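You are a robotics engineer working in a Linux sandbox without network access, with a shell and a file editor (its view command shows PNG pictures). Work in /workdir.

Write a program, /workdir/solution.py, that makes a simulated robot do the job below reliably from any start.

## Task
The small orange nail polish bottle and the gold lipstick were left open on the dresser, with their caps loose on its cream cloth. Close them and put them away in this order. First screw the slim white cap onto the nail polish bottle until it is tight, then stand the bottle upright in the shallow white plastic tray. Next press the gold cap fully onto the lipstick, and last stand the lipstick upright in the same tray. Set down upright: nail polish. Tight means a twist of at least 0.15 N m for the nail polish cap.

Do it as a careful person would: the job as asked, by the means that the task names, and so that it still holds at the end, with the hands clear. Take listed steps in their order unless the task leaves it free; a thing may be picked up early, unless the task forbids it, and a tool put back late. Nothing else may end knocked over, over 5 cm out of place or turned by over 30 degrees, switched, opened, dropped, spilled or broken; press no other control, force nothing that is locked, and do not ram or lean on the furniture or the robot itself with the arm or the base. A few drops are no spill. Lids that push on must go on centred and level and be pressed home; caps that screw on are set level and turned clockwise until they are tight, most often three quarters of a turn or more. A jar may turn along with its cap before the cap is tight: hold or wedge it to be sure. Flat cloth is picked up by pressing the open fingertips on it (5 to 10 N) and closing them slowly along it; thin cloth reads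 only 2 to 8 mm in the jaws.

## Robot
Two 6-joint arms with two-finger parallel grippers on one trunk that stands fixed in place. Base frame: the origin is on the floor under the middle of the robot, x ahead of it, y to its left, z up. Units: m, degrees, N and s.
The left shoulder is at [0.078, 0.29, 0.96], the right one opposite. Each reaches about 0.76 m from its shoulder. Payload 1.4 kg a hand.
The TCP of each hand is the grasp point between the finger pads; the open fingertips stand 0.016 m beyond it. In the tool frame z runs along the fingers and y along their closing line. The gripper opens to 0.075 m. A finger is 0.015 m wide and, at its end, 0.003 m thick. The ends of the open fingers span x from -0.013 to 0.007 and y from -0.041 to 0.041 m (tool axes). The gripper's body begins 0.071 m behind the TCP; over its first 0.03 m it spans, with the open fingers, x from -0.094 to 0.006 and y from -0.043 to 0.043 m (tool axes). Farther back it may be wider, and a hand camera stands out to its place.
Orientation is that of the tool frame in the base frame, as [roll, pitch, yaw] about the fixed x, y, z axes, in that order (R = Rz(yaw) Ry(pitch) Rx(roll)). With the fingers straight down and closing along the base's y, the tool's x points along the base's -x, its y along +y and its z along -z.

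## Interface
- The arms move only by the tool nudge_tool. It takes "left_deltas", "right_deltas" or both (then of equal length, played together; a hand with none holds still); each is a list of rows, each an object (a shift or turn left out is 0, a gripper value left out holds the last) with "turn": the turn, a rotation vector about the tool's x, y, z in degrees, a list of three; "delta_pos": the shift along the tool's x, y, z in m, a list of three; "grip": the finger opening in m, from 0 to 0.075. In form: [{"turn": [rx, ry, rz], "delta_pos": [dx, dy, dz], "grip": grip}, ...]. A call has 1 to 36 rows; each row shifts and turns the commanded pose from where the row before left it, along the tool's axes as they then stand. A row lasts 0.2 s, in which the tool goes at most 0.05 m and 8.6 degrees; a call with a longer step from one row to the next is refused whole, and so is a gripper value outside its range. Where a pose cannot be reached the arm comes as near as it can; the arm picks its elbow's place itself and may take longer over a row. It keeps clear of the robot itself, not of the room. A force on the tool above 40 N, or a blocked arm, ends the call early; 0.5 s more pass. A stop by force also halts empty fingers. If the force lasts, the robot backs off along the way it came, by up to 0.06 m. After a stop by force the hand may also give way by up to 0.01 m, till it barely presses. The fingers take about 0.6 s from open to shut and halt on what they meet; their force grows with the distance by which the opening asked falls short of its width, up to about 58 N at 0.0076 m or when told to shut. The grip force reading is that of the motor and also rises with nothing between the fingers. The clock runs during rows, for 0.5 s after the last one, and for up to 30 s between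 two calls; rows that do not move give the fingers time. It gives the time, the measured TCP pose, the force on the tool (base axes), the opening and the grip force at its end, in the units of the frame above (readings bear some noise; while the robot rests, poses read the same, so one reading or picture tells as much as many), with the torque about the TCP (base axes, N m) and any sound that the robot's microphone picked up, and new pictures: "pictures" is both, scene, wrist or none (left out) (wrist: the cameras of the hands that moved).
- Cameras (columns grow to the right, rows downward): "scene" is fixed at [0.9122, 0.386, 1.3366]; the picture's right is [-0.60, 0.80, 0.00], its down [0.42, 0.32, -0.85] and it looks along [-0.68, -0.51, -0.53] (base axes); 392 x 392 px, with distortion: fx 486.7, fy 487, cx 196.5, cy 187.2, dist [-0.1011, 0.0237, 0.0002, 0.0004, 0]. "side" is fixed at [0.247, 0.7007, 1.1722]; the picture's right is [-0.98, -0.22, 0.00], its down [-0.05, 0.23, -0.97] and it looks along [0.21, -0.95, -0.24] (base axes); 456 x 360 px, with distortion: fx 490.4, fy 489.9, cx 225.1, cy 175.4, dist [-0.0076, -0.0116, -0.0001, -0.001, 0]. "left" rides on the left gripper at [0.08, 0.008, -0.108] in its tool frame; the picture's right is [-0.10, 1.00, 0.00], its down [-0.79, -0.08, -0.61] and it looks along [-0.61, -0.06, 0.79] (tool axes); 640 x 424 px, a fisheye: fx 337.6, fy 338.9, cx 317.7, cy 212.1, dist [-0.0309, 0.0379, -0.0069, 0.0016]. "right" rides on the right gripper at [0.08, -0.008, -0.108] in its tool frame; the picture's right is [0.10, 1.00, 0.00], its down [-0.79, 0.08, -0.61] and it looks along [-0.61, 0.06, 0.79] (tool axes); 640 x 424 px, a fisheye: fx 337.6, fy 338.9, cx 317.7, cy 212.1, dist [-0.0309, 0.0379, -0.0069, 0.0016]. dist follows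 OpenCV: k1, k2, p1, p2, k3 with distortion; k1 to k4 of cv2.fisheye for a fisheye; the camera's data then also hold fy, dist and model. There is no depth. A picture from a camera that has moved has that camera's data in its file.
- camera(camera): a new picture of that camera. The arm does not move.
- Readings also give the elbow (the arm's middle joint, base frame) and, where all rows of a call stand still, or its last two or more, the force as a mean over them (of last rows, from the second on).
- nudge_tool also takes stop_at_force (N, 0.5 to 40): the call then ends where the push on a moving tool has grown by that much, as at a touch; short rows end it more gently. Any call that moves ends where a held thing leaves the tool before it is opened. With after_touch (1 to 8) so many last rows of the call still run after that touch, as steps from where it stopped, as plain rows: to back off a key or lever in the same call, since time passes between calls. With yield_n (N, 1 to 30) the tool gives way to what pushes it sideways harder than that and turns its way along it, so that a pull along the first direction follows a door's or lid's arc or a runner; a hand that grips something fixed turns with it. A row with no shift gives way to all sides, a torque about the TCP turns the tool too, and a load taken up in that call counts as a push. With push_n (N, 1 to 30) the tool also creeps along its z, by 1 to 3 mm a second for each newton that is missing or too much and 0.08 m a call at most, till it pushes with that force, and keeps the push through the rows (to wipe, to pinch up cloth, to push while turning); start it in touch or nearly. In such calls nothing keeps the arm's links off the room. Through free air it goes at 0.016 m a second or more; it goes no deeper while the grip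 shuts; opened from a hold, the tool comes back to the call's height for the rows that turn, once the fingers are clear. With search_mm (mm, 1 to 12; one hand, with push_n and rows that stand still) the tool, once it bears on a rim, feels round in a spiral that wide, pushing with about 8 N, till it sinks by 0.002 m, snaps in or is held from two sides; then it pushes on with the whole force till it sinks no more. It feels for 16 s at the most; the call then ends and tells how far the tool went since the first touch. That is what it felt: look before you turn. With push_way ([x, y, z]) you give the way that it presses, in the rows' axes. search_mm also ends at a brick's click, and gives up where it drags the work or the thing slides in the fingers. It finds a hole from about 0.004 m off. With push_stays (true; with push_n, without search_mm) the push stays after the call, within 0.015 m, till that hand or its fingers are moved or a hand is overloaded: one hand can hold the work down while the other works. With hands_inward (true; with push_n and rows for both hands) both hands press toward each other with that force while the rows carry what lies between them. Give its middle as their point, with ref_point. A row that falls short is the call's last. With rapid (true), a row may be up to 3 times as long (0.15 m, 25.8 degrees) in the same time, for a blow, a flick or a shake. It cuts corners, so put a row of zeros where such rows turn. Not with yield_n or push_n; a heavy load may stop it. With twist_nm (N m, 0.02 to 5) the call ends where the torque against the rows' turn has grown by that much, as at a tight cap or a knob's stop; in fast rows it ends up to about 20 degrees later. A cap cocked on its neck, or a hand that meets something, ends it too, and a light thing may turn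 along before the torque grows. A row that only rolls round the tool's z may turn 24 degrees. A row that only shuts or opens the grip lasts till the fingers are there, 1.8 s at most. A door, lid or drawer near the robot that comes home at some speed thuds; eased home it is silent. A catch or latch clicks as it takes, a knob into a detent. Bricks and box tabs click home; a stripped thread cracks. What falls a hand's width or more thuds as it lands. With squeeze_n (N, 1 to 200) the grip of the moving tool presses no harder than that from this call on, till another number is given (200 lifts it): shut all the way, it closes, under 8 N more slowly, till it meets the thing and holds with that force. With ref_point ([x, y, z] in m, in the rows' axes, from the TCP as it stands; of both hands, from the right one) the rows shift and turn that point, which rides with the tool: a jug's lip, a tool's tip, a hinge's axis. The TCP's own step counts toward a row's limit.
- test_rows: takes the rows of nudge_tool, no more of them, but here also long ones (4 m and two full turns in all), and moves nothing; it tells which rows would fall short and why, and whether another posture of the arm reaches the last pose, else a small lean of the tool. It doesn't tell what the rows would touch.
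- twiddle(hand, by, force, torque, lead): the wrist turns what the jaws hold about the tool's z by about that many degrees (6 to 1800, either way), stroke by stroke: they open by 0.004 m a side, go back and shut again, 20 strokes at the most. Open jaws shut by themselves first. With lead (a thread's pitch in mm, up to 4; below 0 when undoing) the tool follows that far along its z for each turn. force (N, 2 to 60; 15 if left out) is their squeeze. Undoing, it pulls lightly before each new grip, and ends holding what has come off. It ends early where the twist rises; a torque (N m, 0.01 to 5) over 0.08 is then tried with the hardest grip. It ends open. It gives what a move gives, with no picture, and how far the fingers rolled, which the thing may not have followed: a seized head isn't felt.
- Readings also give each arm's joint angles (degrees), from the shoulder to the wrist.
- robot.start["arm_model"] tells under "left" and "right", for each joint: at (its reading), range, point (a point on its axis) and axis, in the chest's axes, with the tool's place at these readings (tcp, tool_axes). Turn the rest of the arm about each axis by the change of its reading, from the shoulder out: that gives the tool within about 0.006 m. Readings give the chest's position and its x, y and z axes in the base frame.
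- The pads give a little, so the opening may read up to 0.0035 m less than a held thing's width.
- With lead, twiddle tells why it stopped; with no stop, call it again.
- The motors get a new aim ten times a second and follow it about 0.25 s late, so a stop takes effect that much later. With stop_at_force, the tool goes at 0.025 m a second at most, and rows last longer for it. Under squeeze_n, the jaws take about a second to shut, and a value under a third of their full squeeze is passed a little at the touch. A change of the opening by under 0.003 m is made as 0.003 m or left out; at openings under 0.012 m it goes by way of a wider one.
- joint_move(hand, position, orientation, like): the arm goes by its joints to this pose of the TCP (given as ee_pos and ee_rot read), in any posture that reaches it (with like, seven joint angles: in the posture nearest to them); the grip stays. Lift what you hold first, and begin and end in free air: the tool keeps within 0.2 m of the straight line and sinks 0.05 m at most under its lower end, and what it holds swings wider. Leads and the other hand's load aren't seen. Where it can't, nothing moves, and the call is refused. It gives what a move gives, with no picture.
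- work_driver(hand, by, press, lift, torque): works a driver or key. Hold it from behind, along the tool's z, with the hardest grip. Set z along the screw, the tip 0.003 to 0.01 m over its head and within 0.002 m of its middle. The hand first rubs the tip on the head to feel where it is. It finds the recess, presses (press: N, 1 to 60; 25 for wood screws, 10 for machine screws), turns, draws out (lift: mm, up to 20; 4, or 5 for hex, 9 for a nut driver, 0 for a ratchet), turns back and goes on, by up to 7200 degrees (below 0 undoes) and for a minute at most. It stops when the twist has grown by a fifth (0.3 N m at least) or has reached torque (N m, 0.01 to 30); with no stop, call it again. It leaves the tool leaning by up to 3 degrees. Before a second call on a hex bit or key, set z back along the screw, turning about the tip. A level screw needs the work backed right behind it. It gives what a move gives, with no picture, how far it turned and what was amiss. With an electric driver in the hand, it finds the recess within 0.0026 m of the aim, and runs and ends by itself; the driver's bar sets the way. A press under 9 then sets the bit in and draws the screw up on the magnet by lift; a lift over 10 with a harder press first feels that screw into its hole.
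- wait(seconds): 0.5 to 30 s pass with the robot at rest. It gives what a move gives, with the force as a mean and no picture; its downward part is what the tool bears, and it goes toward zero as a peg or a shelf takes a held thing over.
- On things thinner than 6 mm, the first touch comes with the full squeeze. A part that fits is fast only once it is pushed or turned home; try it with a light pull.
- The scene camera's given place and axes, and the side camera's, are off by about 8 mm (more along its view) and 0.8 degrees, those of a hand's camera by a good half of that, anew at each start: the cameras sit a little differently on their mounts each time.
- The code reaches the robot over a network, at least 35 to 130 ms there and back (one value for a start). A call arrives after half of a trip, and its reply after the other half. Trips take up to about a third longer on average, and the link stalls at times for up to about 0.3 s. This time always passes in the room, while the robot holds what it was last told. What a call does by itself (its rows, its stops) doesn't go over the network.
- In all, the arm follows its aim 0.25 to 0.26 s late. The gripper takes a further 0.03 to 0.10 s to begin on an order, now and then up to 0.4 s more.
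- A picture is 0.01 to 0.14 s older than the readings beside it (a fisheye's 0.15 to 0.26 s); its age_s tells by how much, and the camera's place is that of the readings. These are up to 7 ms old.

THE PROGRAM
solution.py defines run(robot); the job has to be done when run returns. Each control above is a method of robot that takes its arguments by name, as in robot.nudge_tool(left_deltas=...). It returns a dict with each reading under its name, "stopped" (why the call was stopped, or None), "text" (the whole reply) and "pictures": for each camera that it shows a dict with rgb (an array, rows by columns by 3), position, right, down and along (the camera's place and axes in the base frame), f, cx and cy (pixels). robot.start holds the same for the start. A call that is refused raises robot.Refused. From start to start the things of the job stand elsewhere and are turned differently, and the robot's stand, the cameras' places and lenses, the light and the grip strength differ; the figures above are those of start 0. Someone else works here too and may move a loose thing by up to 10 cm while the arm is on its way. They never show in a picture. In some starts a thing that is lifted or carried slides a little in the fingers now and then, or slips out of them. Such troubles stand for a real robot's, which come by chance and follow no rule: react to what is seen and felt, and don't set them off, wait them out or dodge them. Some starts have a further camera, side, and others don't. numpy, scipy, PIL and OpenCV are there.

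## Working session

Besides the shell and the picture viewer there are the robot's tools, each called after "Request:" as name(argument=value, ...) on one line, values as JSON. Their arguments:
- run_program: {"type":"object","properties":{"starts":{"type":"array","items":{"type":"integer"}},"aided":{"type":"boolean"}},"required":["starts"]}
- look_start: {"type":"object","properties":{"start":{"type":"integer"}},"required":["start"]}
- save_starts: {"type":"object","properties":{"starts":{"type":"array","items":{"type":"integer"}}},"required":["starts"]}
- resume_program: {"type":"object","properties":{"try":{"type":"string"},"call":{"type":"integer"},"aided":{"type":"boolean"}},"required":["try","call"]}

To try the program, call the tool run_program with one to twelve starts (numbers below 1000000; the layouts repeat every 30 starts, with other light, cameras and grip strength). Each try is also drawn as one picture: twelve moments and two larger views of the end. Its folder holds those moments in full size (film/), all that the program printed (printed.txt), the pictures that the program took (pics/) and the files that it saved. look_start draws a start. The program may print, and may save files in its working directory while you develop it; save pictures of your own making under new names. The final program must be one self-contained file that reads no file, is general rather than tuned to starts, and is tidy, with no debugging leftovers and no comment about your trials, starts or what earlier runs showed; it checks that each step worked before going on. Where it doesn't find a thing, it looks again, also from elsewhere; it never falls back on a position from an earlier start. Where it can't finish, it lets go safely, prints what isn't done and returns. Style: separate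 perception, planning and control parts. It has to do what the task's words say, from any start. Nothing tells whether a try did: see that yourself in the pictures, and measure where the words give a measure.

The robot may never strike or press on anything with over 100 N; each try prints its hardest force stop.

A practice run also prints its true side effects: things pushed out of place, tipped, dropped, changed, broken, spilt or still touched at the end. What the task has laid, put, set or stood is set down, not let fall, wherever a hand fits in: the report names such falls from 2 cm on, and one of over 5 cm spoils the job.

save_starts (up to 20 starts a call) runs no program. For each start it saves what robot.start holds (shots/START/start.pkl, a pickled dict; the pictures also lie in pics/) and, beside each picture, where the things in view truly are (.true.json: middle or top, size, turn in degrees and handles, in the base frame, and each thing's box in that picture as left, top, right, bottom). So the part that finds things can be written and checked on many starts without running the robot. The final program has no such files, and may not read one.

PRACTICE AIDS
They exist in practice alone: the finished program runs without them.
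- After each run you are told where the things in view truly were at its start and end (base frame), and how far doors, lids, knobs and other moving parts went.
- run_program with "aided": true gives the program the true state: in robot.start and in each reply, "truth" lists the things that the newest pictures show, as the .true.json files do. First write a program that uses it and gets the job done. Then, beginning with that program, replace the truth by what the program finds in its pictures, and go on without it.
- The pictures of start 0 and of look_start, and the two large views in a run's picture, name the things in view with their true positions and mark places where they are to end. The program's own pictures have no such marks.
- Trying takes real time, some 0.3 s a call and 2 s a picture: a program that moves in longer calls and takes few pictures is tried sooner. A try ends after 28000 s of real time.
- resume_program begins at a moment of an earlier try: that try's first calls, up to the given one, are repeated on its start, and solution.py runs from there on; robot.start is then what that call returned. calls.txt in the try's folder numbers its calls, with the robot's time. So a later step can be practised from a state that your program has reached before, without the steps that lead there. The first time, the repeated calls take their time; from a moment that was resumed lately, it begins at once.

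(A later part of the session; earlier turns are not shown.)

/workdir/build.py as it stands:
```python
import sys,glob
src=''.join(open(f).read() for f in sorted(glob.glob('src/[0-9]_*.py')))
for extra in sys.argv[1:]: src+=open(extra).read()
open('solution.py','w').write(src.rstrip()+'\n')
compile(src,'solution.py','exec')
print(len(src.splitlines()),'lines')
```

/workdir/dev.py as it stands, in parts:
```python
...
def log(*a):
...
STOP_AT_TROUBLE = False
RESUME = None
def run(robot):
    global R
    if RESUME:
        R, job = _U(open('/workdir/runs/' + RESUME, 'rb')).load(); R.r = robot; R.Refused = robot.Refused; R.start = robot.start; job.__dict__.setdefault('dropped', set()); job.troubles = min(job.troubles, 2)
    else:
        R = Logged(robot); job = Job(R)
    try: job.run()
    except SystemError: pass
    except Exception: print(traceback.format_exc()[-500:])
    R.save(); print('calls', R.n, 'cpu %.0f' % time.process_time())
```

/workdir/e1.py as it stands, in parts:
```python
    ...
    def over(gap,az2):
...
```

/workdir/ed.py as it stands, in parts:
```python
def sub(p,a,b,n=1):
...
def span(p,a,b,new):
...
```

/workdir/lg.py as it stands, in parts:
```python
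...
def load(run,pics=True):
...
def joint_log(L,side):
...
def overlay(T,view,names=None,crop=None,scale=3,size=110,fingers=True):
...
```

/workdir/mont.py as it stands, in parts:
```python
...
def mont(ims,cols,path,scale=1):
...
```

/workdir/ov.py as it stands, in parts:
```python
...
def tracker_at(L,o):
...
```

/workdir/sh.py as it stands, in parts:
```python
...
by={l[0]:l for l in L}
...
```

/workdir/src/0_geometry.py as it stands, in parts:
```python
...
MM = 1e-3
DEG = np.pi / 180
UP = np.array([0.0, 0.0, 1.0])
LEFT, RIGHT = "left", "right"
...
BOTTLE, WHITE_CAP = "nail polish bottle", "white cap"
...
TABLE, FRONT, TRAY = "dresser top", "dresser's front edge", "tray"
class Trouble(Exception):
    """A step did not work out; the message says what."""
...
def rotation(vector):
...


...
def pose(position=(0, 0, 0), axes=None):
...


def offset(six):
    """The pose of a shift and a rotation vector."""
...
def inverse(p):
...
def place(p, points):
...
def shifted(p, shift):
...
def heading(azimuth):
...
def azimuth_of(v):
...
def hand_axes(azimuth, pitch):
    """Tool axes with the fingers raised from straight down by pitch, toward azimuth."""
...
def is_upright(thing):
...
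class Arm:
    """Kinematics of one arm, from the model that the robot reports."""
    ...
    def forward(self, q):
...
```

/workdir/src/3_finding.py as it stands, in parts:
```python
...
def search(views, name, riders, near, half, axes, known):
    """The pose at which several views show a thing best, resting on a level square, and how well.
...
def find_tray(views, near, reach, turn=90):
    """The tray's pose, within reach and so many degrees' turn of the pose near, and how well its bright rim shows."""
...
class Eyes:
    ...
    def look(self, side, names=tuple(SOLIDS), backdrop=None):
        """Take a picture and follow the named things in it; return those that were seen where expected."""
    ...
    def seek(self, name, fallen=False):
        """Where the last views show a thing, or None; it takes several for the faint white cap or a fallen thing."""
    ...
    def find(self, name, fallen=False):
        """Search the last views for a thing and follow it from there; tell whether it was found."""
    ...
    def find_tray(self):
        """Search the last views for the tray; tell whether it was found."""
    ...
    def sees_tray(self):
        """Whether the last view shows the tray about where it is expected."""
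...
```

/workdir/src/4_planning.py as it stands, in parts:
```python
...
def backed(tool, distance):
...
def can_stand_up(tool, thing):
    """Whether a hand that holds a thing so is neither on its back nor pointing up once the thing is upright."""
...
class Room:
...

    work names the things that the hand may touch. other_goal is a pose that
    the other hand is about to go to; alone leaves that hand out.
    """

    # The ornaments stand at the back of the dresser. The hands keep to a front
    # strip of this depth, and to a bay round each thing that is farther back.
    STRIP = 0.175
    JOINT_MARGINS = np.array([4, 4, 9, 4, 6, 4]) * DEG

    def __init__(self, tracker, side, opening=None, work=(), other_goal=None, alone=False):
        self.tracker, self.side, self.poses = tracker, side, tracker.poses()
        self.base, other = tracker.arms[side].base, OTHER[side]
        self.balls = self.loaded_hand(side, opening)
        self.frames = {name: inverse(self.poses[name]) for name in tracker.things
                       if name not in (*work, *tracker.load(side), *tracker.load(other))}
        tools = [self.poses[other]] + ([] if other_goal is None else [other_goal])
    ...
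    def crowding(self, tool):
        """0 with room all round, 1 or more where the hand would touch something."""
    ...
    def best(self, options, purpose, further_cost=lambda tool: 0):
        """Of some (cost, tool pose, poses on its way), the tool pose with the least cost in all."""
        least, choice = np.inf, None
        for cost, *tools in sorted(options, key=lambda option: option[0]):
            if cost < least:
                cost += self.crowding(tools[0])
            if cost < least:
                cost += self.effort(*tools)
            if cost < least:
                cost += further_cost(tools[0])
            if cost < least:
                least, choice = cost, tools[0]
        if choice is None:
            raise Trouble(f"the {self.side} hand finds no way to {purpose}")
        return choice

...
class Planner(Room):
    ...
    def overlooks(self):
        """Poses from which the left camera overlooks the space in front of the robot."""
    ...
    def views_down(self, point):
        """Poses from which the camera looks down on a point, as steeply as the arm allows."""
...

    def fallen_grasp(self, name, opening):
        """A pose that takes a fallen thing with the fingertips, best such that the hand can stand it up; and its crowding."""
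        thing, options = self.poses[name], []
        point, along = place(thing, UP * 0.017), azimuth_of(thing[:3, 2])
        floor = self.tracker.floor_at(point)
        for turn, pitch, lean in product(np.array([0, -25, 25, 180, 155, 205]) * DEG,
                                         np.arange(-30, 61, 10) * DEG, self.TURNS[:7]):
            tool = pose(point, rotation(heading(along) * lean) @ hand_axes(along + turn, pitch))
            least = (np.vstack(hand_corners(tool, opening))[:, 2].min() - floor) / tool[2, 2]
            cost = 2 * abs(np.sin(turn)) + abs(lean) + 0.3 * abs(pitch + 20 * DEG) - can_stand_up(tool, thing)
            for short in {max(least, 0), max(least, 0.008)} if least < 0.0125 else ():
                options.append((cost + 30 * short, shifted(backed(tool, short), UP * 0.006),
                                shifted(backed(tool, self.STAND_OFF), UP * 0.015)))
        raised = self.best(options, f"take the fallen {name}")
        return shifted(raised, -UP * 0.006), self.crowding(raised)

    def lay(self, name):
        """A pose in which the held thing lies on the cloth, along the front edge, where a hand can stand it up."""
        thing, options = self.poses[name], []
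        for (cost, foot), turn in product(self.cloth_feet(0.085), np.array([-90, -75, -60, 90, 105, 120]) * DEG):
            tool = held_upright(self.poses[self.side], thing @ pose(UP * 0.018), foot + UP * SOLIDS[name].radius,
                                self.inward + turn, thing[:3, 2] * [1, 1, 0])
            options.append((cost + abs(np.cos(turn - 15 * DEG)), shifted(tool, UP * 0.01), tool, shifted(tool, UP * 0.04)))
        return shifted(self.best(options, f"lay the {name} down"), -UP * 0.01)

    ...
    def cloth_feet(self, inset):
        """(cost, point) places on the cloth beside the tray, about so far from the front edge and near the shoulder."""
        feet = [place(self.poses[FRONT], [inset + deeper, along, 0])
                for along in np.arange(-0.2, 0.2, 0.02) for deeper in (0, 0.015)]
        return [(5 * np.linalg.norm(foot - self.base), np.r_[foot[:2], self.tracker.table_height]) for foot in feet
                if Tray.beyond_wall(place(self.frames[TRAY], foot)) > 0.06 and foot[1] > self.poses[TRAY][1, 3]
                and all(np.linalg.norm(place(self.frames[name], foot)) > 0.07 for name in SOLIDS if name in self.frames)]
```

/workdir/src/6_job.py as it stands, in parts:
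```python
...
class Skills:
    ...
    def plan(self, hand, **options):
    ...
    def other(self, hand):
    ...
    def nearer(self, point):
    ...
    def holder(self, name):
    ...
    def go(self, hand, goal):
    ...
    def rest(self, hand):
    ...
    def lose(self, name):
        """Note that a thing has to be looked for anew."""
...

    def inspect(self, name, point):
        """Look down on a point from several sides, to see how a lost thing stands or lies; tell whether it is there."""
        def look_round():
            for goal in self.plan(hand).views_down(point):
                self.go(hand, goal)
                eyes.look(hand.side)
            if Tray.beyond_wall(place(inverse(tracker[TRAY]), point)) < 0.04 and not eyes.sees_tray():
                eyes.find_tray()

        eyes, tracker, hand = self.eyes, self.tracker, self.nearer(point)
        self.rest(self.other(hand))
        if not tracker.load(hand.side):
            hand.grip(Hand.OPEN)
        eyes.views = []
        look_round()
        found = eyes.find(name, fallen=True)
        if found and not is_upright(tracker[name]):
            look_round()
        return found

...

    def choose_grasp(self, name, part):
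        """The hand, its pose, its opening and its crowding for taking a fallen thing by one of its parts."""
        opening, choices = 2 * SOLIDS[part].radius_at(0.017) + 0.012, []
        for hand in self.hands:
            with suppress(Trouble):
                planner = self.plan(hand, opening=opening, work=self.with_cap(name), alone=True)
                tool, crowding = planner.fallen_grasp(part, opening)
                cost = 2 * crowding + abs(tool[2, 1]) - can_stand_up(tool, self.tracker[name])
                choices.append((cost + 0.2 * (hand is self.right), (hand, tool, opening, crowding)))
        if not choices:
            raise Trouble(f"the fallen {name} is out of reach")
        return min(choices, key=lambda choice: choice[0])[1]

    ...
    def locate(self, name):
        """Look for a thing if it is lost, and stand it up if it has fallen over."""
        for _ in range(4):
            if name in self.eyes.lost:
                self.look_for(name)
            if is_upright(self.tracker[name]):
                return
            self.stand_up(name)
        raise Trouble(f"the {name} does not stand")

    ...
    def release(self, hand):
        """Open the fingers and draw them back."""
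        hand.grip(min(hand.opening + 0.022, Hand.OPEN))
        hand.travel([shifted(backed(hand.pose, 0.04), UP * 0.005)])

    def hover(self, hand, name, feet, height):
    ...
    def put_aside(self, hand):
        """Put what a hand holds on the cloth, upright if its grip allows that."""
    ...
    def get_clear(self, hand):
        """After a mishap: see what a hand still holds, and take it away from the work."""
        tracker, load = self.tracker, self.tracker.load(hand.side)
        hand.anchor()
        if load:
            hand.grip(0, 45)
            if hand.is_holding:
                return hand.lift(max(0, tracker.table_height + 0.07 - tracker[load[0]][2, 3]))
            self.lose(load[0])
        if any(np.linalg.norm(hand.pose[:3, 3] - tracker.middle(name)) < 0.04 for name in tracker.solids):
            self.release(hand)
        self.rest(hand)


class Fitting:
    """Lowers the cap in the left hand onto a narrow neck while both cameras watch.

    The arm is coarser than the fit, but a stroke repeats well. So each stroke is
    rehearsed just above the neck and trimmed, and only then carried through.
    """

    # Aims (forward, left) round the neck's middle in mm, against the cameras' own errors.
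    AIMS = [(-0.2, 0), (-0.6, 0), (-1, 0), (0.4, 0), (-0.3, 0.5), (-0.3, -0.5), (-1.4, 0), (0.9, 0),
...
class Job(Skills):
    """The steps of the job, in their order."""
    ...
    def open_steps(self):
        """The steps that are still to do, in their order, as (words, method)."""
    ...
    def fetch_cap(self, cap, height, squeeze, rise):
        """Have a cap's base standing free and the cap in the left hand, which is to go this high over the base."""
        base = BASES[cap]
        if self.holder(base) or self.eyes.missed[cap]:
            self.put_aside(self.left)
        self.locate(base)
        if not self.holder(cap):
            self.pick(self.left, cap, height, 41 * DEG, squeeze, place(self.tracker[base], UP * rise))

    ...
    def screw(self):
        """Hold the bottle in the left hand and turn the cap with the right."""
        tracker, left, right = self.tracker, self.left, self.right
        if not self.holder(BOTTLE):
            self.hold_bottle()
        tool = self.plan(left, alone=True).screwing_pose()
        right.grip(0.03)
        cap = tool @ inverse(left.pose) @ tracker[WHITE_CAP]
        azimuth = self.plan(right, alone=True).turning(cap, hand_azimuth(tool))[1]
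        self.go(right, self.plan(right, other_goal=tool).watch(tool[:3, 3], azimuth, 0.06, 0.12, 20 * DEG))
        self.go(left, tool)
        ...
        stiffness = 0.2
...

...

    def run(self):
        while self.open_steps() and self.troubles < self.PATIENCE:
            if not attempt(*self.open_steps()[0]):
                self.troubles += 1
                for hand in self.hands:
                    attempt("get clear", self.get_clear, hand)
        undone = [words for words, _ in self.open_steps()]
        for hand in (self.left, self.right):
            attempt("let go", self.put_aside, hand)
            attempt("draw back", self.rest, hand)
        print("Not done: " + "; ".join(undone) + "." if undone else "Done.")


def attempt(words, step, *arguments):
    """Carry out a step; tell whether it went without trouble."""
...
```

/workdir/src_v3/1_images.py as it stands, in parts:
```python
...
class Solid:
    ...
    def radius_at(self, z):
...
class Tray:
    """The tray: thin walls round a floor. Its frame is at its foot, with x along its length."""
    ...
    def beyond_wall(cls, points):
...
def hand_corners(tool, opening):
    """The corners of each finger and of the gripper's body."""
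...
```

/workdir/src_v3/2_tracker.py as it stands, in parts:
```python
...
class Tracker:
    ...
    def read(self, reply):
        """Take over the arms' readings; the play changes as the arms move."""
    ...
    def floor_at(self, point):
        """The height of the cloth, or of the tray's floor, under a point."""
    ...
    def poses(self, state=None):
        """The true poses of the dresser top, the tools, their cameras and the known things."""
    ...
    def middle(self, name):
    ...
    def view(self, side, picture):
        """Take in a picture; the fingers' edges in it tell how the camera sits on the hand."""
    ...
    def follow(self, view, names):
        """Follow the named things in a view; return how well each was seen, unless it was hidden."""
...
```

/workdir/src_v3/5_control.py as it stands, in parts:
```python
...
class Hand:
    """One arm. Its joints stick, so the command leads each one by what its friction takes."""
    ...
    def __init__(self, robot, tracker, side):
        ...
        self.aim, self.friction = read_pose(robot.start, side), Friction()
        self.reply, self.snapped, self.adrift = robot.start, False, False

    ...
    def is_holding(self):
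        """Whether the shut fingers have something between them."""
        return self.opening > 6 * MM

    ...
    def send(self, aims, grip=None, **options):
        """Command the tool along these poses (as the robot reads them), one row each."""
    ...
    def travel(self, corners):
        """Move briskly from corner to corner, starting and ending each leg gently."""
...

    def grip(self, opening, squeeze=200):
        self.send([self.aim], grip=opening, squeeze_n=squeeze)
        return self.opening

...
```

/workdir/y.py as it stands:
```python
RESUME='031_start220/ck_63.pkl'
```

```bash
cd /workdir && sed -E 's/; (L|G)\([^;]*//g' runs/032_start220/trace.txt | cut -c1-170 | grep -v "plan . rest" | grep -v "(22. -20. .* az30\|(22. 20. .* az-30\|see . L" | tail -n +73 | head -75
```

```text
[140] r go t272.1 (387 -51 921 az37 p13) err [ 0.4 -0.8 -3.7] F[1.8, 1.6, -0.9] w0.0748
[141]    tray 1 0.61 [ 406. -103.  799.] ([0.4, -0.107, 0.819], 141)
[141]    search B 3 0.95 [432. -36. 815.] az-40 tilt90 true [[0.424, -0.042, 0.819], 93, 141]
[141]    see r B(1.02) 431 -37 814/90 d7,5,-5/93; W(0.94) 458 -59 814/90 d7,4,-4/93
[141]    plan r look on (399 -59 925 az72 p14) crowd 0.00 [ 4.6  7.  14.3  5.   3.1 13.6  2.3 10.4  6.5]
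[141]    plan r look on (381 -35 925 az2 p14) crowd 0.00 [ 5.   9.4 14.8  5.9  3.1 13.6  2.8  9.4  5.3]
[141]    plan r look on (387 -50 925 az37 p14) crowd 0.00 [ 5.   8.2 15.   5.3  3.1 13.6  3.5 10.   6.1]
[142] r go t280.0 (400 -58 928 az72 p14) err [1.1 0.6 2.9] F[-4.7, -1.0, -1.3] w0.0748
[143]    see r B(1.00) 428 -38 818/91 d4,4,-1/93; W(1.10) 455 -60 817/91 d4,3,-1/93
[144] r go t285.0 (382 -35 926 az3 p13) err [ 0.8 -0.1  0.6] F[-2.0, -2.4, -0.5] w0.0748
[145]    see r B(0.90) 428 -39 819/92 d4,3,-0/93; W(0.84) 455 -60 817/92 d4,3,-1/93
[146] r go t288.3 (386 -51 923 az38 p13) err [-1.  -1.1 -2. ] F[1.7, 2.4, 0.2] w0.0748
[147]    see r B(0.95) 429 -39 818/91 d5,3,-1/93; W(0.94) 455 -60 817/92 d4,3,-1/93
[147]    tray 1 0.61 [ 405. -103.  800.] ([0.4, -0.107, 0.819], 147)
[147] == stand_up cpu 50
[147]    plan r take the fallen nail polish bottle (425 -36 832 az-39 p0) crowd 1.56 [ 2.9 10.6 -0.2  2.1  1.   9.9]
[147]    plan l take the fallen nail polish bottle (424 -35 832 az-39 p10) crowd 1.75 [ 3.7 11.  -0.3  2.   0.8  8.7]
[147]    plan r take the fallen white cap (451 -61 830 az141 p31) crowd 0.90 [ 4.6 12.1  0.1  1.3  0.9  7.7]
[147]    plan l take the fallen white cap (449 -60 831 az-39 p38) crowd 1.03 [ 4.8 12.3 -0.   1.3  1.6  7.3]
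[149] r grip t298.9 (384 -50 924 az38 p13)  F[-0.1, -0.1, -0.4] w0.0261
[150] r go t305.1 (425 -64 880 az141 p30) err [-0.8  1.2 -1.6] F[1.4, 3.6, -1.0] w0.0261
[151]    see r B(0.94) 428 -39 819/92 d4,3,-0/93; W(1.17) 455 -60 817/92 d4,3,-1/93
[153] r settle t308.4 (435 -64 852 az141 p31) err [-0.9 -0.4  1.4] F[-2.1, -1.4, 0.5] w0.0261
[154]    see r B(0.75) 428 -39 819/92 d4,3,-0/93; W(1.17) 455 -60 817/92 d4,3,-1/93
[155] == get_clear cpu 59
[157] r grip t313.0 (460 -55 845 az142 p34)  F[-0.8, -0.6, 1.2] w0.0481
[159] == get_clear cpu 59
[160] == screw cpu 59
[160] == stand_up cpu 59
[160]    plan r take the fallen nail polish bottle (424 -36 833 az-38 p0) crowd 1.47 [ 2.9 10.6 -0.2  2.2  1.   9.8]
[160]    plan l take the fallen nail polish bottle (423 -35 833 az-38 p10) crowd 1.66 [ 3.8 11.  -0.3  2.1  0.8  8.7]
[160]    plan r take the fallen white cap (451 -61 830 az142 p31) crowd 0.90 [ 4.6 12.1  0.1  1.3  0.9  7.6]
[160]    plan l take the fallen white cap (449 -60 831 az-38 p38) crowd 1.02 [ 4.8 12.3 -0.   1.3  1.6  7.3]
[163] r go t340.4 (425 -64 882 az141 p31) err [-1.6  1.2 -0. ] F[-1.7, -0.7, 1.1] w0.0261
[164]    see r B(0.22) 428 -38 819/92 d-6,-9,-0/93; W(0.05) 455 -60 817/92 d-9,-13,-1/93
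[165]    see r B(0.43) 438 -27 820/91 d4,2,1/93; W(0.81) 466 -47 819/91 d2,0,1/93
[167] r settle t344.2 (446 -52 851 az145 p31) err [-0.8 -0.5 -1.1] F[-0.2, -0.8, -1.5] w0.0261
[168]    see r B(0.75) 439 -27 820/92 d5,2,1/93; W(1.01) 467 -46 819/92 d3,1,1/93
[169] == get_clear cpu 69
[171] r grip t348.5 (472 -40 847 az147 p35)  F[-0.7, -0.1, 0.3] w0.0481
[173] == get_clear cpu 70
[174] == screw cpu 70
[174] == stand_up cpu 70
[174]    plan r take the fallen nail polish bottle (431 -29 834 az-34 p36) crowd 1.46 [ 4.8 12.1 -0.   1.3  0.4  7.7]
[174]    plan l take the fallen nail polish bottle (437 -18 835 az-34 p37) crowd 1.07 [ 2.1  6.7 -0.   1.3  2.4 10.4]
[174]    plan r take the fallen white cap (463 -48 831 az145 p41) crowd 2.04 [ 3.9 11.2 -0.4  1.4  0.6  7.8]
[174]    plan l take the fallen white cap (468 -40 831 az-35 p41) crowd 1.91 [ 1.9  6.3 -0.4  1.3  2.1 10.7]
[177] l go t378.9 (470 -8 881 az-34 p40) err [0.8 0.2 2.7] F[-7.1, 2.2, -0.5] w0.0261
[178]    see l B(0.13) 439 -27 820/92 d-4,-7,1/93; W(0.27) 467 -46 819/92 d-8,-14,1/93
[179]    see l B(0.17) 448 -16 821/92 d5,4,2/93; W(0.64) 477 -35 819/92 d2,-3,1/93
[181] l settle t382.5 (477 -10 848 az-33 p40) err [-1.5 -0.6 -0.4] F[-5.8, 2.3, -1.0] w0.0261
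[182]    see l B(0.19) 448 -16 821/92 d5,4,2/93; W(0.14) 477 -35 819/92 d2,-3,1/93
[183]    see l B(0.29) 448 -16 808/91 d5,4,-11/93; W(0.44) 476 -35 807/92 d1,-3,-11/93
[186] l settle t390.8 (480 -29 824 az-35 p41) err [ 3.6  0.7 10.4] F[-0.8, 2.8, 6.1] w0.0261
[187]    see l B(0.12) 448 -16 808/91 d11,16,-11/95; W(0.19) 476 -35 807/92 d6,6,-10/95
[191] l settle t399.2 (480 -30 824 az-35 p41) err [ 3.   0.3 11.2] F[-2.3, 3.7, 5.8] w0.0261
[192] l grip t400.3 (481 -34 825 az-35 p42)  F[-0.4, 1.0, 6.8] w0.0191
[192] == get_clear cpu 85
[193] == get_clear cpu 85
[193]    route 2 [1.7 2.2 5.9 1.5 0.  3.  2.  8.1 7.6] ['B', 'L', 'G', 'W', 'tray', 'dres']
[194] l go t408.3 (227 201 997 az-31 p15) err [ 2.9 -3.3 -2.7] F[2.8, 0.2, 0.9] w0.0191
[194] == screw cpu 85
[196] l go t414.0 (483 100 979 az-30 p25) err [ -3.   -1.1 -10.6] F[-4.9, 2.9, -3.5] w0.0191
[199] l go t418.4 (520 201 943 az-25 p34) err [ 0.5 -1.  -7.1] F[4.7, -1.5, 0.3] w0.0191
[200]    search B 2 0.28 [583. 101. 825.] az115 tilt45 true [[0.482, 0.197, 0.92], 79, 200]
[202] !! thud, thud, thud stopped in row 13 (left hand): the held thing left the tool; the commanded pose is now the measured one
[202] == get_clear cpu 89
[203] == get_clear cpu 90
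[204] == screw cpu 90
[206] l go t438.0 (486 99 989 az-30 p26) err [-0.3 -1.8 -1.5] F[-5.5, 1.7, -3.0] w0.0
[208] r go t439.8 (226 -204 1001 az31 p15) err [0.9 1.1 0.9] F[1.0, 1.1, 1.9] w0.0481
[209] l go t442.4 (520 204 948 az-25 p35) err [ 0.4  2.1 -1.5] F[5.1, -1.4, 1.6] w0.0
[210]    search B 2 0.00 None None true [[0.129, 0.124, 0.068], 0, 210]
[212] l go t448.8 (431 10 970 az-50 p25) err [ 1.  -0.1  0.3] F[-2.7, 4.1, -3.1] w0.0
[213]    search B 3 0.00 None None true [[0.129, 0.124, 0.068], 0, 213]
```

View /workdir/runs/032_start220/film.png

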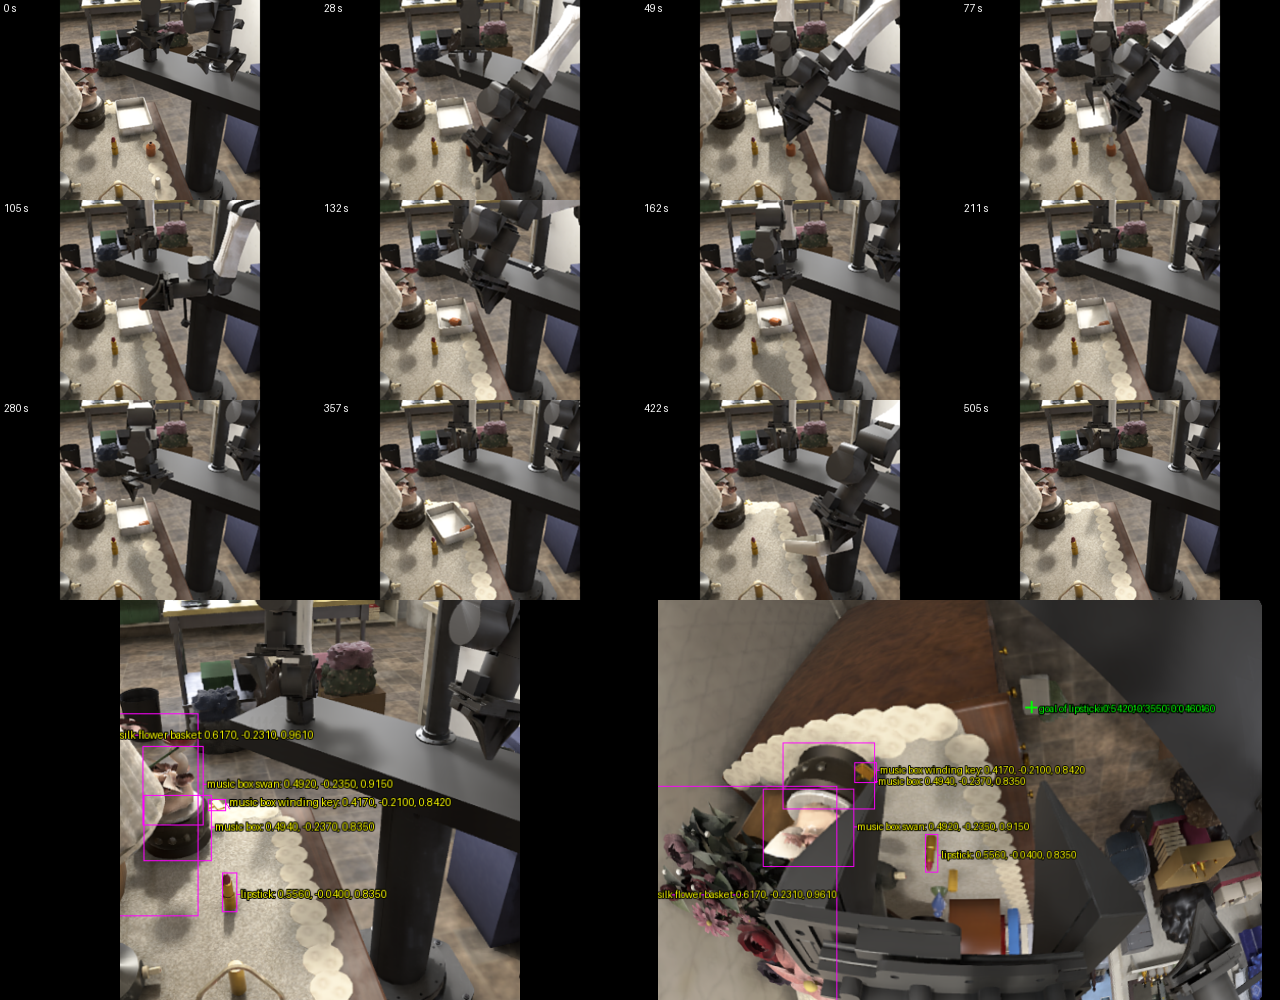

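```bash
cd /workdir && export OMP_NUM_THREADS=1 && python3 - <<'EOF'
from lg import *
L=load('032_start220',False); by={l[0]:l for l in L}
for n in (150,152,153,155,156,157,167,169):
    o=by[n][3]; print(n,by[n][1],o['right_joint angles'],o['right_ee_pos'],o['right_ft_force'],o['right_torque'],len(by[n][2].get('right_deltas',[])),[l for l in o['text'].split('\n') if 'reach' in l or 'stop' in l])
st=L[0][3]; arm=Arm(st,RIGHT)
for e in joint_log(L,RIGHT):
    if e['n'] in (153,155): print(e['n'],'aims\n',e['aims']/DEG,'\nq',e['q']/DEG)
EOF
python3 sh.py 032_start220 2 1.0 - 151 154 164 168
```

```text
150 nudge_tool [44.4, 20.9, 0.0, 114.4, 21.2, 106.8, -97.3] [0.4246, -0.0686, 0.8749] [1.4, 3.6, -1.0] [-0.03, 0.01, -0.03] 26 []
152 nudge_tool [42.9, 25.1, 0.0, 115.7, 14.4, 106.6, -98.9] [0.4371, -0.0714, 0.8492] [-0.4, 0.3, 1.8] [-0.05, 0.02, -0.06] 6 []
153 nudge_tool [43.1, 25.4, 0.0, 115.7, 14.4, 106.3, -98.7] [0.4357, -0.0695, 0.8467] [-2.1, -1.4, 0.5] [-0.04, 0.0, 0.0] 3 []
155 nudge_tool [41.8, 30.3, 0.0, 112.8, 10.3, 105.8, -100.1] [0.4567, -0.0616, 0.8328] [-3.9, -2.5, 4.9] [0.07, 0.36, 0.09] 9 []
156 joint_move [41.9, 30.2, 0.0, 112.9, 10.2, 105.9, -100.1] [0.4565, -0.0614, 0.8334] [-0.2, 0.4, 1.0] [0.05, 0.27, 0.05] 0 []
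157 nudge_tool [41.9, 29.7, 0.0, 112.8, 9.6, 106.1, -100.0] [0.4595, -0.0594, 0.8394] [-0.8, -0.6, 1.2] [-0.03, -0.05, 0.0] 1 []
167 nudge_tool [43.0, 27.7, 0.0, 113.2, 13.6, 105.9, -102.7] [0.4469, -0.0575, 0.8449] [-0.2, -0.8, -1.5] [0.02, -0.04, -0.04] 3 []
169 nudge_tool [41.7, 32.0, 0.0, 110.6, 9.0, 105.1, -104.7] [0.4687, -0.0487, 0.8341] [-4.2, -3.5, 6.1] [-0.02, 0.38, 0.01] 8 []
153 aims
 [[ 42.91  25.65 117.07  13.32 105.92 -99.11]
 [ 43.26  25.19 116.63  13.73 106.38 -98.64]
 [ 43.29  25.85 116.28  13.74 105.73 -98.52]
 [ 43.29  25.85 116.28  13.74 105.73 -98.52]] 
q [ 43.16  25.52 115.57  14.47 106.39 -98.57]
155 aims
 [[  43.29   25.85  116.28   13.74  105.73  -98.52]
 [  43.11   25.71  116.37   13.27  105.99  -98.92]
 [  42.91   26.57  116.1    12.65  105.81  -99.11]
 [  42.72   27.45  115.71   12.23  105.65  -99.25]
 [  42.52   28.32  115.38   11.65  105.46  -99.44]
 [  42.37   29.2   115.08   11.04  105.4   -99.58]
 [  42.18   30.06  114.77   10.45  105.22  -99.85]
 [  42.     30.94  114.42    9.9   105.05 -100.02]
 [  41.8    31.79  114.06    9.37  104.87 -100.2 ]
 [  41.8    31.79  114.06    9.37  104.87 -100.2 ]] 
q [  41.87   30.33  112.79   10.3   105.85 -100.1 ]
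```

View /workdir/pics/a.png

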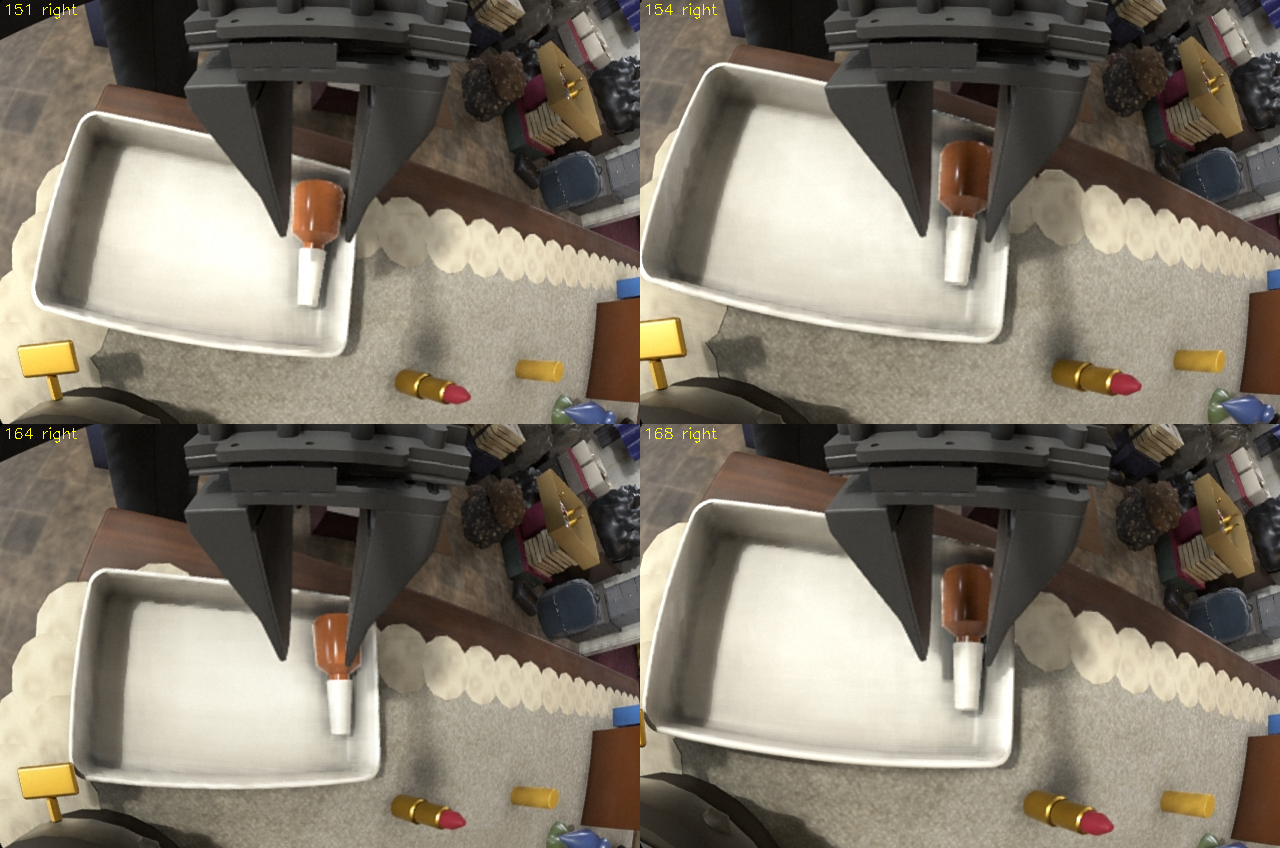

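```bash
cd /workdir && export OMP_NUM_THREADS=1 && python3 - <<'EOF'
from lg import *
from ov import tracker_at
from mont import mont
L=load('032_start220'); by={l[0]:l for l in L}
o=by[154][3]; T=tracker_at(L,o); v=T.view(RIGHT,o['pictures'][RIGHT]); T.follow(v,T.solids)
ims=[overlay(T,v,[BOTTLE,WHITE_CAP],None,3,220)]
tr={t['name']:t for t in o['truth'] if 'centre' in t}; print(tr['pod tray'])
def show(tag):
    F=inverse(T[TRAY]); print(tag,'tcp',place(F,T[RIGHT][:3,3])*1e3,'axes',(F@T[RIGHT])[:3,:3].T.round(2).tolist())
    for c in hand_corners(T[RIGHT],T.openings[RIGHT]): print((place(F,c[:8])*1e3).round().astype(int).tolist())
F=inverse(T[TRAY]); print('bottle',place(F,T[BOTTLE][:3,3])*1e3,place(F,place(T[WHITE_CAP],UP*0.033))*1e3)
show(154); T.read(by[155][3]); show(155)
mont(ims,1,'pics/a.png')
EOF
```

```text
{'name': 'pod tray', 'centre': [0.4, -0.107, 0.819], 'size': [0.17, 0.11, 0.035], 'yaw': 50.0, 'tilt': 0, 'foot_top_z': [0.802, 0.837]}
bottle [64.32 44.47 19.74] [ 65.48 -28.03  16.51]
154 tcp [48.85 -0.25 51.62] axes [[-0.13, -0.94, 0.31], [-0.91, -0.01, -0.41], [0.39, -0.33, -0.86]]
[[29, 49, 64], [37, 22, 45], [41, 10, 37], [43, -2, 32], [42, -12, 35], [39, -12, 36], [25, -3, 56], [-3, 9, 82]]
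[[53, 49, 75], [61, 22, 56], [65, 10, 48], [67, -2, 42], [66, -12, 46], [67, -12, 49], [62, -3, 72], [61, 9, 111]]
[[61, 122, 127], [73, 112, 101], [-17, 122, 92], [-5, 112, 66], [48, 28, 158], [60, 18, 132], [-30, 28, 123], [-19, 18, 97]]
155 tcp [ 68.5  -11.46  38.19] axes [[-0.14, -0.94, 0.31], [-0.9, -0.01, -0.44], [0.41, -0.34, -0.85]]
[[48, 38, 50], [57, 11, 31], [61, -1, 23], [64, -14, 18], [62, -24, 22], [59, -23, 22], [44, -14, 42], [15, -3, 67]]
[[71, 38, 61], [81, 11, 42], [85, -1, 35], [87, -13, 29], [86, -24, 33], [87, -23, 36], [81, -14, 59], [79, -2, 97]]
[[78, 112, 113], [91, 102, 88], [1, 111, 76], [13, 101, 50], [65, 18, 144], [77, 7, 119], [-13, 17, 107], [0, 6, 81]]
```

View /workdir/pics/a.png

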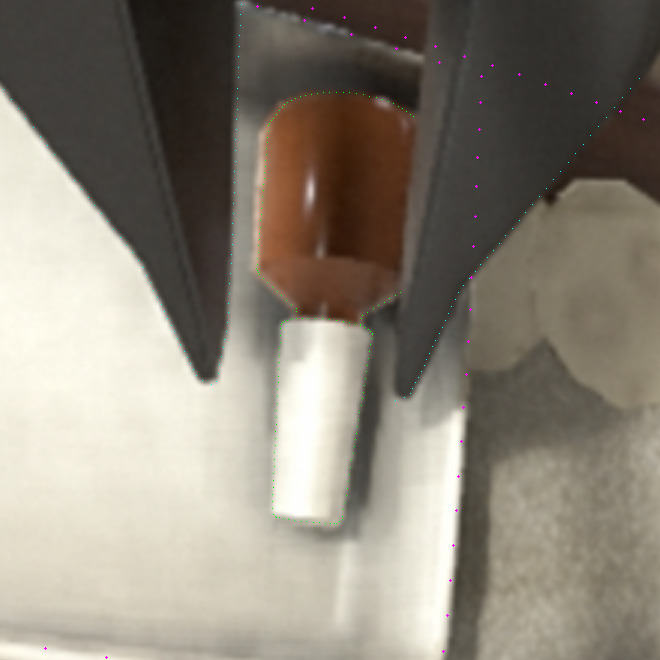

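```bash
cd /workdir && export OMP_NUM_THREADS=1 && cat > p4.py <<'EOF'
from ed import *
span('p','    def fallen_grasp(','    def lay(','''    def fallen_grasp(self, name, opening):
        """A pose that takes a fallen thing with the fingertips, best such that the hand can stand it up; and its crowding."""
        thing, options = self.poses[name], []
        point, along = place(thing, UP * 0.019), azimuth_of(thing[:3, 2])
        floor = self.tracker.floor_at(point)
        for turn, pitch, lean, aside in product(np.array([0, -25, 25, 180, 155, 205]) * DEG, np.arange(-30, 61, 10) * DEG,
                                                self.TURNS[:5], [0, -3.5 * MM, 3.5 * MM]):
            tool = pose(point, rotation(heading(along) * lean) @ hand_axes(along + turn, pitch)) @ pose([0, aside, 0])
            least = (np.vstack(hand_corners(tool, opening))[:, 2].min() - floor) / tool[2, 2]
            cost = 2 * abs(np.sin(turn)) + abs(lean) + 0.3 * abs(pitch + 20 * DEG) + 70 * abs(aside)
            for short in {max(least, 0), max(least, 0.008)} if least < 0.0125 else ():
                options.append((cost + 70 * short - can_stand_up(tool, thing), shifted(backed(tool, short), UP * 0.004),
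                                shifted(backed(tool, self.STAND_OFF), UP * 0.015)))
        raised = self.best(options, f"take the fallen {name}")
        return shifted(raised, -UP * 0.004), self.crowding(raised)

''')
sub('p','thing @ pose(UP * 0.018)','thing @ pose(UP * 0.019)')
sub('p','for along in np.arange(-0.2, 0.2, 0.02)','for along in np.arange(-0.2, 0.11, 0.02)')
sub('c','self.reply, self.snapped, self.adrift = robot.start, False, False','self.reply, self.snapped, self.adrift, self.squeezing = robot.start, False, False, False')
sub('c','return self.opening > 6 * MM','return self.squeezing and self.opening > 6 * MM')
sub('c','''        self.send([self.aim], grip=opening, squeeze_n=squeeze)
''','''        self.squeezing = not opening
        self.send([self.aim], grip=opening, squeeze_n=squeeze)
''')
sub('c','''    def grip(self,''','''    def draw_back(self):
        self.travel([shifted(backed(self.pose, 0.04), UP * 0.005)])

    def grip(self,''')
sub('j','''        hand.travel([shifted(backed(hand.pose, 0.04), UP * 0.005)])
''','''        hand.draw_back()
''')
span('j','        if any(np.linalg.norm(hand.pose[:3, 3] - tracker.middle(name)) < 0.04','class Fitting','''        if hand.squeezing:
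            hand.grip(min(hand.opening + 0.012, Hand.OPEN))
        if any(np.linalg.norm(hand.pose[:3, 3] - tracker.middle(name)) < 0.08 for name in tracker.solids):
            hand.draw_back()
        self.rest(hand)


''')
span('j','    def inspect(','    def choose_grasp(','''    def look_round(self, hand, point):
        """Look down on a point from several sides, and make sure of the tray if that is near."""
        for goal in self.plan(hand).views_down(point):
            self.go(hand, goal)
            self.eyes.look(hand.side)
        if Tray.beyond_wall(place(inverse(self.tracker[TRAY]), point)) < 0.04 and not self.eyes.sees_tray():
            self.eyes.find_tray()

    def inspect(self, name, point):
        """Tell whether a lost thing is near a point, and see how it stands or lies there."""
        eyes, tracker, hand = self.eyes, self.tracker, self.nearer(point)
        self.rest(self.other(hand))
        if not hand.is_holding:
            hand.grip(Hand.OPEN)
        eyes.views = []
        self.look_round(hand, np.r_[point[:2], tracker.table_height + 0.015])
        found = eyes.find(name, fallen=True)
        if found and not is_upright(tracker[name]):
            self.look_round(hand, tracker.middle(name))
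        return found

    def look_for(self, name):
        """Search for a lost thing where it was, then from afar, and last in the tray, whose walls may hide it."""
        def likely_places():
            yield self.tracker.middle(name)
            for goal in self.plan(self.left).overlooks():
                self.rest(self.right)
                self.go(self.left, goal)
                self.eyes.look(LEFT)
                if (where := self.eyes.seek(name, fallen=True)) is not None:
                    yield where[:3, 3]
            yield self.tracker[TRAY][:3, 3]

        if not any(self.inspect(name, point) for point in likely_places()):
            raise Trouble(f"cannot find the {name}")

''')
sub('j','radius_at(0.017) + 0.012','radius_at(0.019) + 0.013')
sub('j','''        for _ in range(4):
            if name in self.eyes.lost:
''','''        for _ in range(5):
            if not is_upright(self.tracker[name]):
                self.lose(name)
            if name in self.eyes.lost:
''')
s=open('dev.py').read()
s=s.replace("job.troubles = min(job.troubles, 2)","job.troubles = min(job.troubles, 2)\n        for h in job.hands: h.__dict__.setdefault('squeezing', bool(job.tracker.load(h.side)))")
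s=s.replace("    try: job.run()\n","    try:\n        if RESUME and CLEAR:\n            for h in job.hands: attempt('get clear', job.get_clear, h)\n        job.run()\n").replace("RESUME = None\n","RESUME = None\nCLEAR = False\n")
open('dev.py','w').write(s)
EOF
python3 p4.py && echo "RESUME='032_start220/ck_112.pkl'; CLEAR=True" > y.py && python3 build.py dev.py x.py y.py; head -3 runs/032_start220/calls.txt; grep -n "^ *11[123] " runs/032_start220/calls.txt | cut -c1-150
cat > tr.sh <<'EOF'
#!/bin/bash
# tr.sh RUN from to : condensed trace
awk -v a=$2 -v b=${3:-9999} '{n=substr($1,2)+0} n>=a && n<=b' runs/$1/trace.txt | sed -E "s/; (${4:-L|G})\([^;]*//g; s/ F\[[^]]*\]//" | grep -v "plan . rest\|plan . look on\| go t\|see . ${5:-L}(\|see . $" | cut -c1-150
EOF
chmod +x tr.sh
```

```text
2249 lines
1 3.0 s nudge_tool
2 6.3 s nudge_tool
3 6.3 s camera
111:111 198.3 s nudge_tool
112:112 203.6 s nudge_tool
113:113 205.2 s nudge_tool
```

Request:
resume_program(try="032_start220", call=112, aided=true)

```text
start 220: the program ran to its end; ended at 311 s after 34 calls; force stops 0; side effects: none; picture: runs/033_start220/film.png
truly, at the start (base frame, m): nail polish middle [0.493, 0.047, 0.824], turned 39.0 degrees; pod tray top [0.4, -0.107, 0.806], turned 50.0 degrees; lipstick middle [0.556, -0.039, 0.835], turned -54.0 degrees; pod tray middle [0.4, -0.107, 0.819], turned 50.0 degrees; music box winding key middle [0.417, -0.209, 0.842], turned to -0.0 degrees (shut 0.0, open 360.0); music box swan middle [0.492, -0.235, 0.915], turned to 0.1 degrees (shut 0.0, open 360.0); music box middle [0.493, -0.237, 0.835], turned -110.0 degrees; nail polish cap middle [0.576, 0.136, 0.818], turned -40.0 degrees; lipstick cap middle [0.653, 0.072,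 0.824], turned -40.0 degrees; silk flower basket middle [0.616, -0.23, 0.961], turned -40.0 degrees
truly, at the end (base frame, m): nail polish middle [0.557, 0.117, 0.824], turned 34.0 degrees; pod tray top [0.4, -0.107, 0.806], turned 50.0 degrees; lipstick middle [0.556, -0.039, 0.835], turned -54.0 degrees; music box winding key middle [0.417, -0.209, 0.842], turned to -0.0 degrees (shut 0.0, open 360.0); pod tray middle [0.4, -0.107, 0.819], turned 50.0 degrees; music box swan middle [0.492, -0.235, 0.915], turned to 0.1 degrees (shut 0.0, open 360.0); music box middle [0.494, -0.237, 0.835], turned -110.0 degrees; nail polish cap middle [0.557, 0.117, 0.858], turned -61.0 degrees; silk flower basket middle [0.616, -0.23, 0.961], turned -40.0 degrees
truly, parts that move: music box winding key turns from 0 (shut) to 360 (open) degrees: -0 at the start, -0 to -0 on the way, -0 at the end; music box swan turns from 0 (shut) to 360 (open) degrees: 0.1 at the start, 0.1 to 0.1 on the way, 0.1 at the end; dresser lamp knob turns from 0 (shut) to 90 (open) degrees: 0 at the start, 0 to 0 on the way, 0 at the end; dresser top right drawer slides from 0 (shut) to 349 (open) mm: 0 at the start, 0 to 0 on the way, 0 at the end; dresser top left drawer slides from 0 (shut) to 349 (open) mm: 0 at the start, 0 to 0 on the way, 0 at the end
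Trying to get clear: the left arm is held back
Trying to screw the white cap tight: the left hand finds no way to offer the cap
Trying to screw the white cap tight: the left hand finds no way to offer the cap
Trying to screw the white cap tight: the left hand finds no way to offer the cap
Trying to screw the white cap tight: the left hand finds no way to offer the cap
Trying to screw the white cap tight: the left hand finds no way to offer the cap
Trying to screw the white cap tight: the left hand finds no way to offer the cap
Not done: screw the white cap tight; stand the nail polish in the tray; set the gold cap on the lipstick; press the gold cap home; stand the lipstick in the tray.
calls 146 cpu 60
```

```bash
cd /workdir && ./tr.sh 033_start220 0 142; grep -n "" runs/033_start220/calls.txt | sed -n 110,118p | cut -c1-200
```

```text
[112] == get_clear cpu 0
[113] == get_clear cpu 1
[114] l grip t210.3 (557 135 840 az-70 p92)  w0.0281
[115] == screw cpu 1
[115] == get_clear cpu 10
[116] == get_clear cpu 10
[118] l grip t223.0 (564 132 836 az-70 p94)  w0.0281
[119] == screw cpu 10
[119] == get_clear cpu 19
[120] == get_clear cpu 19
[121] l grip t236.1 (564 133 883 az-70 p94)  w0.0281
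[122] == screw cpu 19
[122] == get_clear cpu 28
[123] == get_clear cpu 28
[124] l grip t248.7 (564 134 883 az-70 p93)  w0.0281
[125] == screw cpu 28
[125] == get_clear cpu 37
[126] == get_clear cpu 37
[127] l grip t261.6 (565 134 887 az-70 p93)  w0.0281
[128] == screw cpu 37
[128] == get_clear cpu 46
[129] == get_clear cpu 47
[130] l grip t274.4 (565 134 887 az-70 p93)  w0.0281
[131] == screw cpu 47
[131] == get_clear cpu 55
[132] == get_clear cpu 56
[133] l grip t286.8 (565 134 887 az-70 p93)  w0.0281
[134]    plan l bring the nail polish bottle to its place (556 132 829 az-70 p92) crowd 0.00 [ 7.4  4.7  7.1  1.3  5.4 13.7 15.1]
[136]    see l B(-0.03) 560 123 845/0 d5,3,-3/1; W(0.18) 560 122 880/0 d5,2,-2/1
[137]    see r B(1.00) 560 125 845/0 d5,5,-3/1; W(0.95) 560 125 880/0 d5,5,-2/1
[138] l settle t294.9 (555 133 830 az-70 p92) err [-0.3  1.3 -0.4] w0.0281
[139] l sink t298.8 (556 133 817 az-69 p92) err [0.8 0.4 1.4] w0.0278
[140] l sink t300.6 (557 133 816 az-70 p92) err [2.2 0.5 5.4] w0.0278
[141] l grip t301.6 (558 134 816 az-69 p92)  w0.0499
110:110 196.2 s camera
111:111 198.3 s nudge_tool
112:112 207.9 s nudge_tool
113:113 209.5 s nudge_tool
114:114 210.3 s nudge_tool
115:115 211.1 s nudge_tool
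116:116 221.5 s nudge_tool
117:117 222.3 s joint_move
118:118 223.0 s nudge_tool
```

```bash
cd /workdir && export OMP_NUM_THREADS=1 && cat > p5.py <<'EOF'
from ed import *
sub('p','least, choice = np.inf, None','least, choice = self.MOST_COST, None')
sub('p','''    JOINT_MARGINS =''','''    MOST_COST = 10
    JOINT_MARGINS =''')
sub('j','''        """Look for a thing if it is lost, and stand it up if it has fallen over."""
''','''        """Have a thing stand free: set it down, look for it if it is lost, and stand it up if it has fallen over."""
        if self.holder(name):
            self.put_aside(self.holder(name))
''')
sub('j','if self.holder(base) or self.eyes.missed[cap]:','if self.eyes.missed[cap] and not self.eyes.lost:')
sub('j','if not self.holder(cap):','if self.holder(cap) is not self.left:')
sub('j','if not self.holder(BOTTLE):','if self.holder(BOTTLE) is not left:')
span('j','    def run(self):','        undone =','''    def run(self):
        in_a_row = 0
        while self.open_steps() and self.troubles < self.PATIENCE:
            in_a_row = 0 if attempt(*self.open_steps()[0]) else in_a_row + 1
            if in_a_row:
                self.troubles += 1
                for hand in self.hands:
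                    attempt("get clear", self.get_clear, hand)
            if in_a_row > 1:
                for hand in self.hands:
                    attempt("let go", self.put_aside, hand)
''')
EOF
python3 p5.py && cat > x.py <<'EOF'
STOP_AT_TROUBLE=False
import re
START = int(re.search(r'start(\d+)', os.getcwd()).group(1))
# start: (thing, hand, n-th long move with it, share, tilt about tool x,y)
DROPS = {221: (BOTTLE, LEFT, 0, 0.55, 0, 0), 222: (BOTTLE, LEFT, 0, 0.75, 0, 0), 223: (BOTTLE, LEFT, 0, 0.9, 0, 20), 224: (BOTTLE, RIGHT, 0, 0.3, 0, 25),
         225: (BOTTLE, RIGHT, 0, 0.7, 25, 0), 226: (BOTTLE, LEFT, 0, 0.4, 0, 0)}
_drive = Hand.drive
def _inj(h, aims):
    d = DROPS.get(START)
    if d and not RESUME and h.side == d[1] and h.tracker.load(h.side)[:1] == [d[0]] and sys._getframe(3).f_code.co_name == 'go':
        if d[2] > 0: DROPS[START] = (d[0], d[1], d[2] - 1, *d[3:])
        else:
            del DROPS[START]
            ps = [h.arm.forward(q) for q in aims]; k = max(1, int(d[3] * len(ps)) - 2)
            ps = [p @ offset(np.r_[0, 0, 0, d[4], d[5], 0] * DEG * min(1, (i + 1) / k)) for i, p in enumerate(ps)]
            h.send(ps[:k]); h.send(ps[k:k + 4], grip=h.opening + 0.008); h.send([h.aim], grip=0)
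            log('INJECTED DROP', d)
            raise Trouble('injected drop')
    _drive(h, aims)
Hand.drive = _inj
def _stop(j): raise SystemError
UNTIL_BOTTLE = True
if UNTIL_BOTTLE: Job.cap_lipstick = _stop
EOF
python3 sim.py 3 && python3 build.py dev.py x.py
```

```text
3 t216 
2260 lines
```

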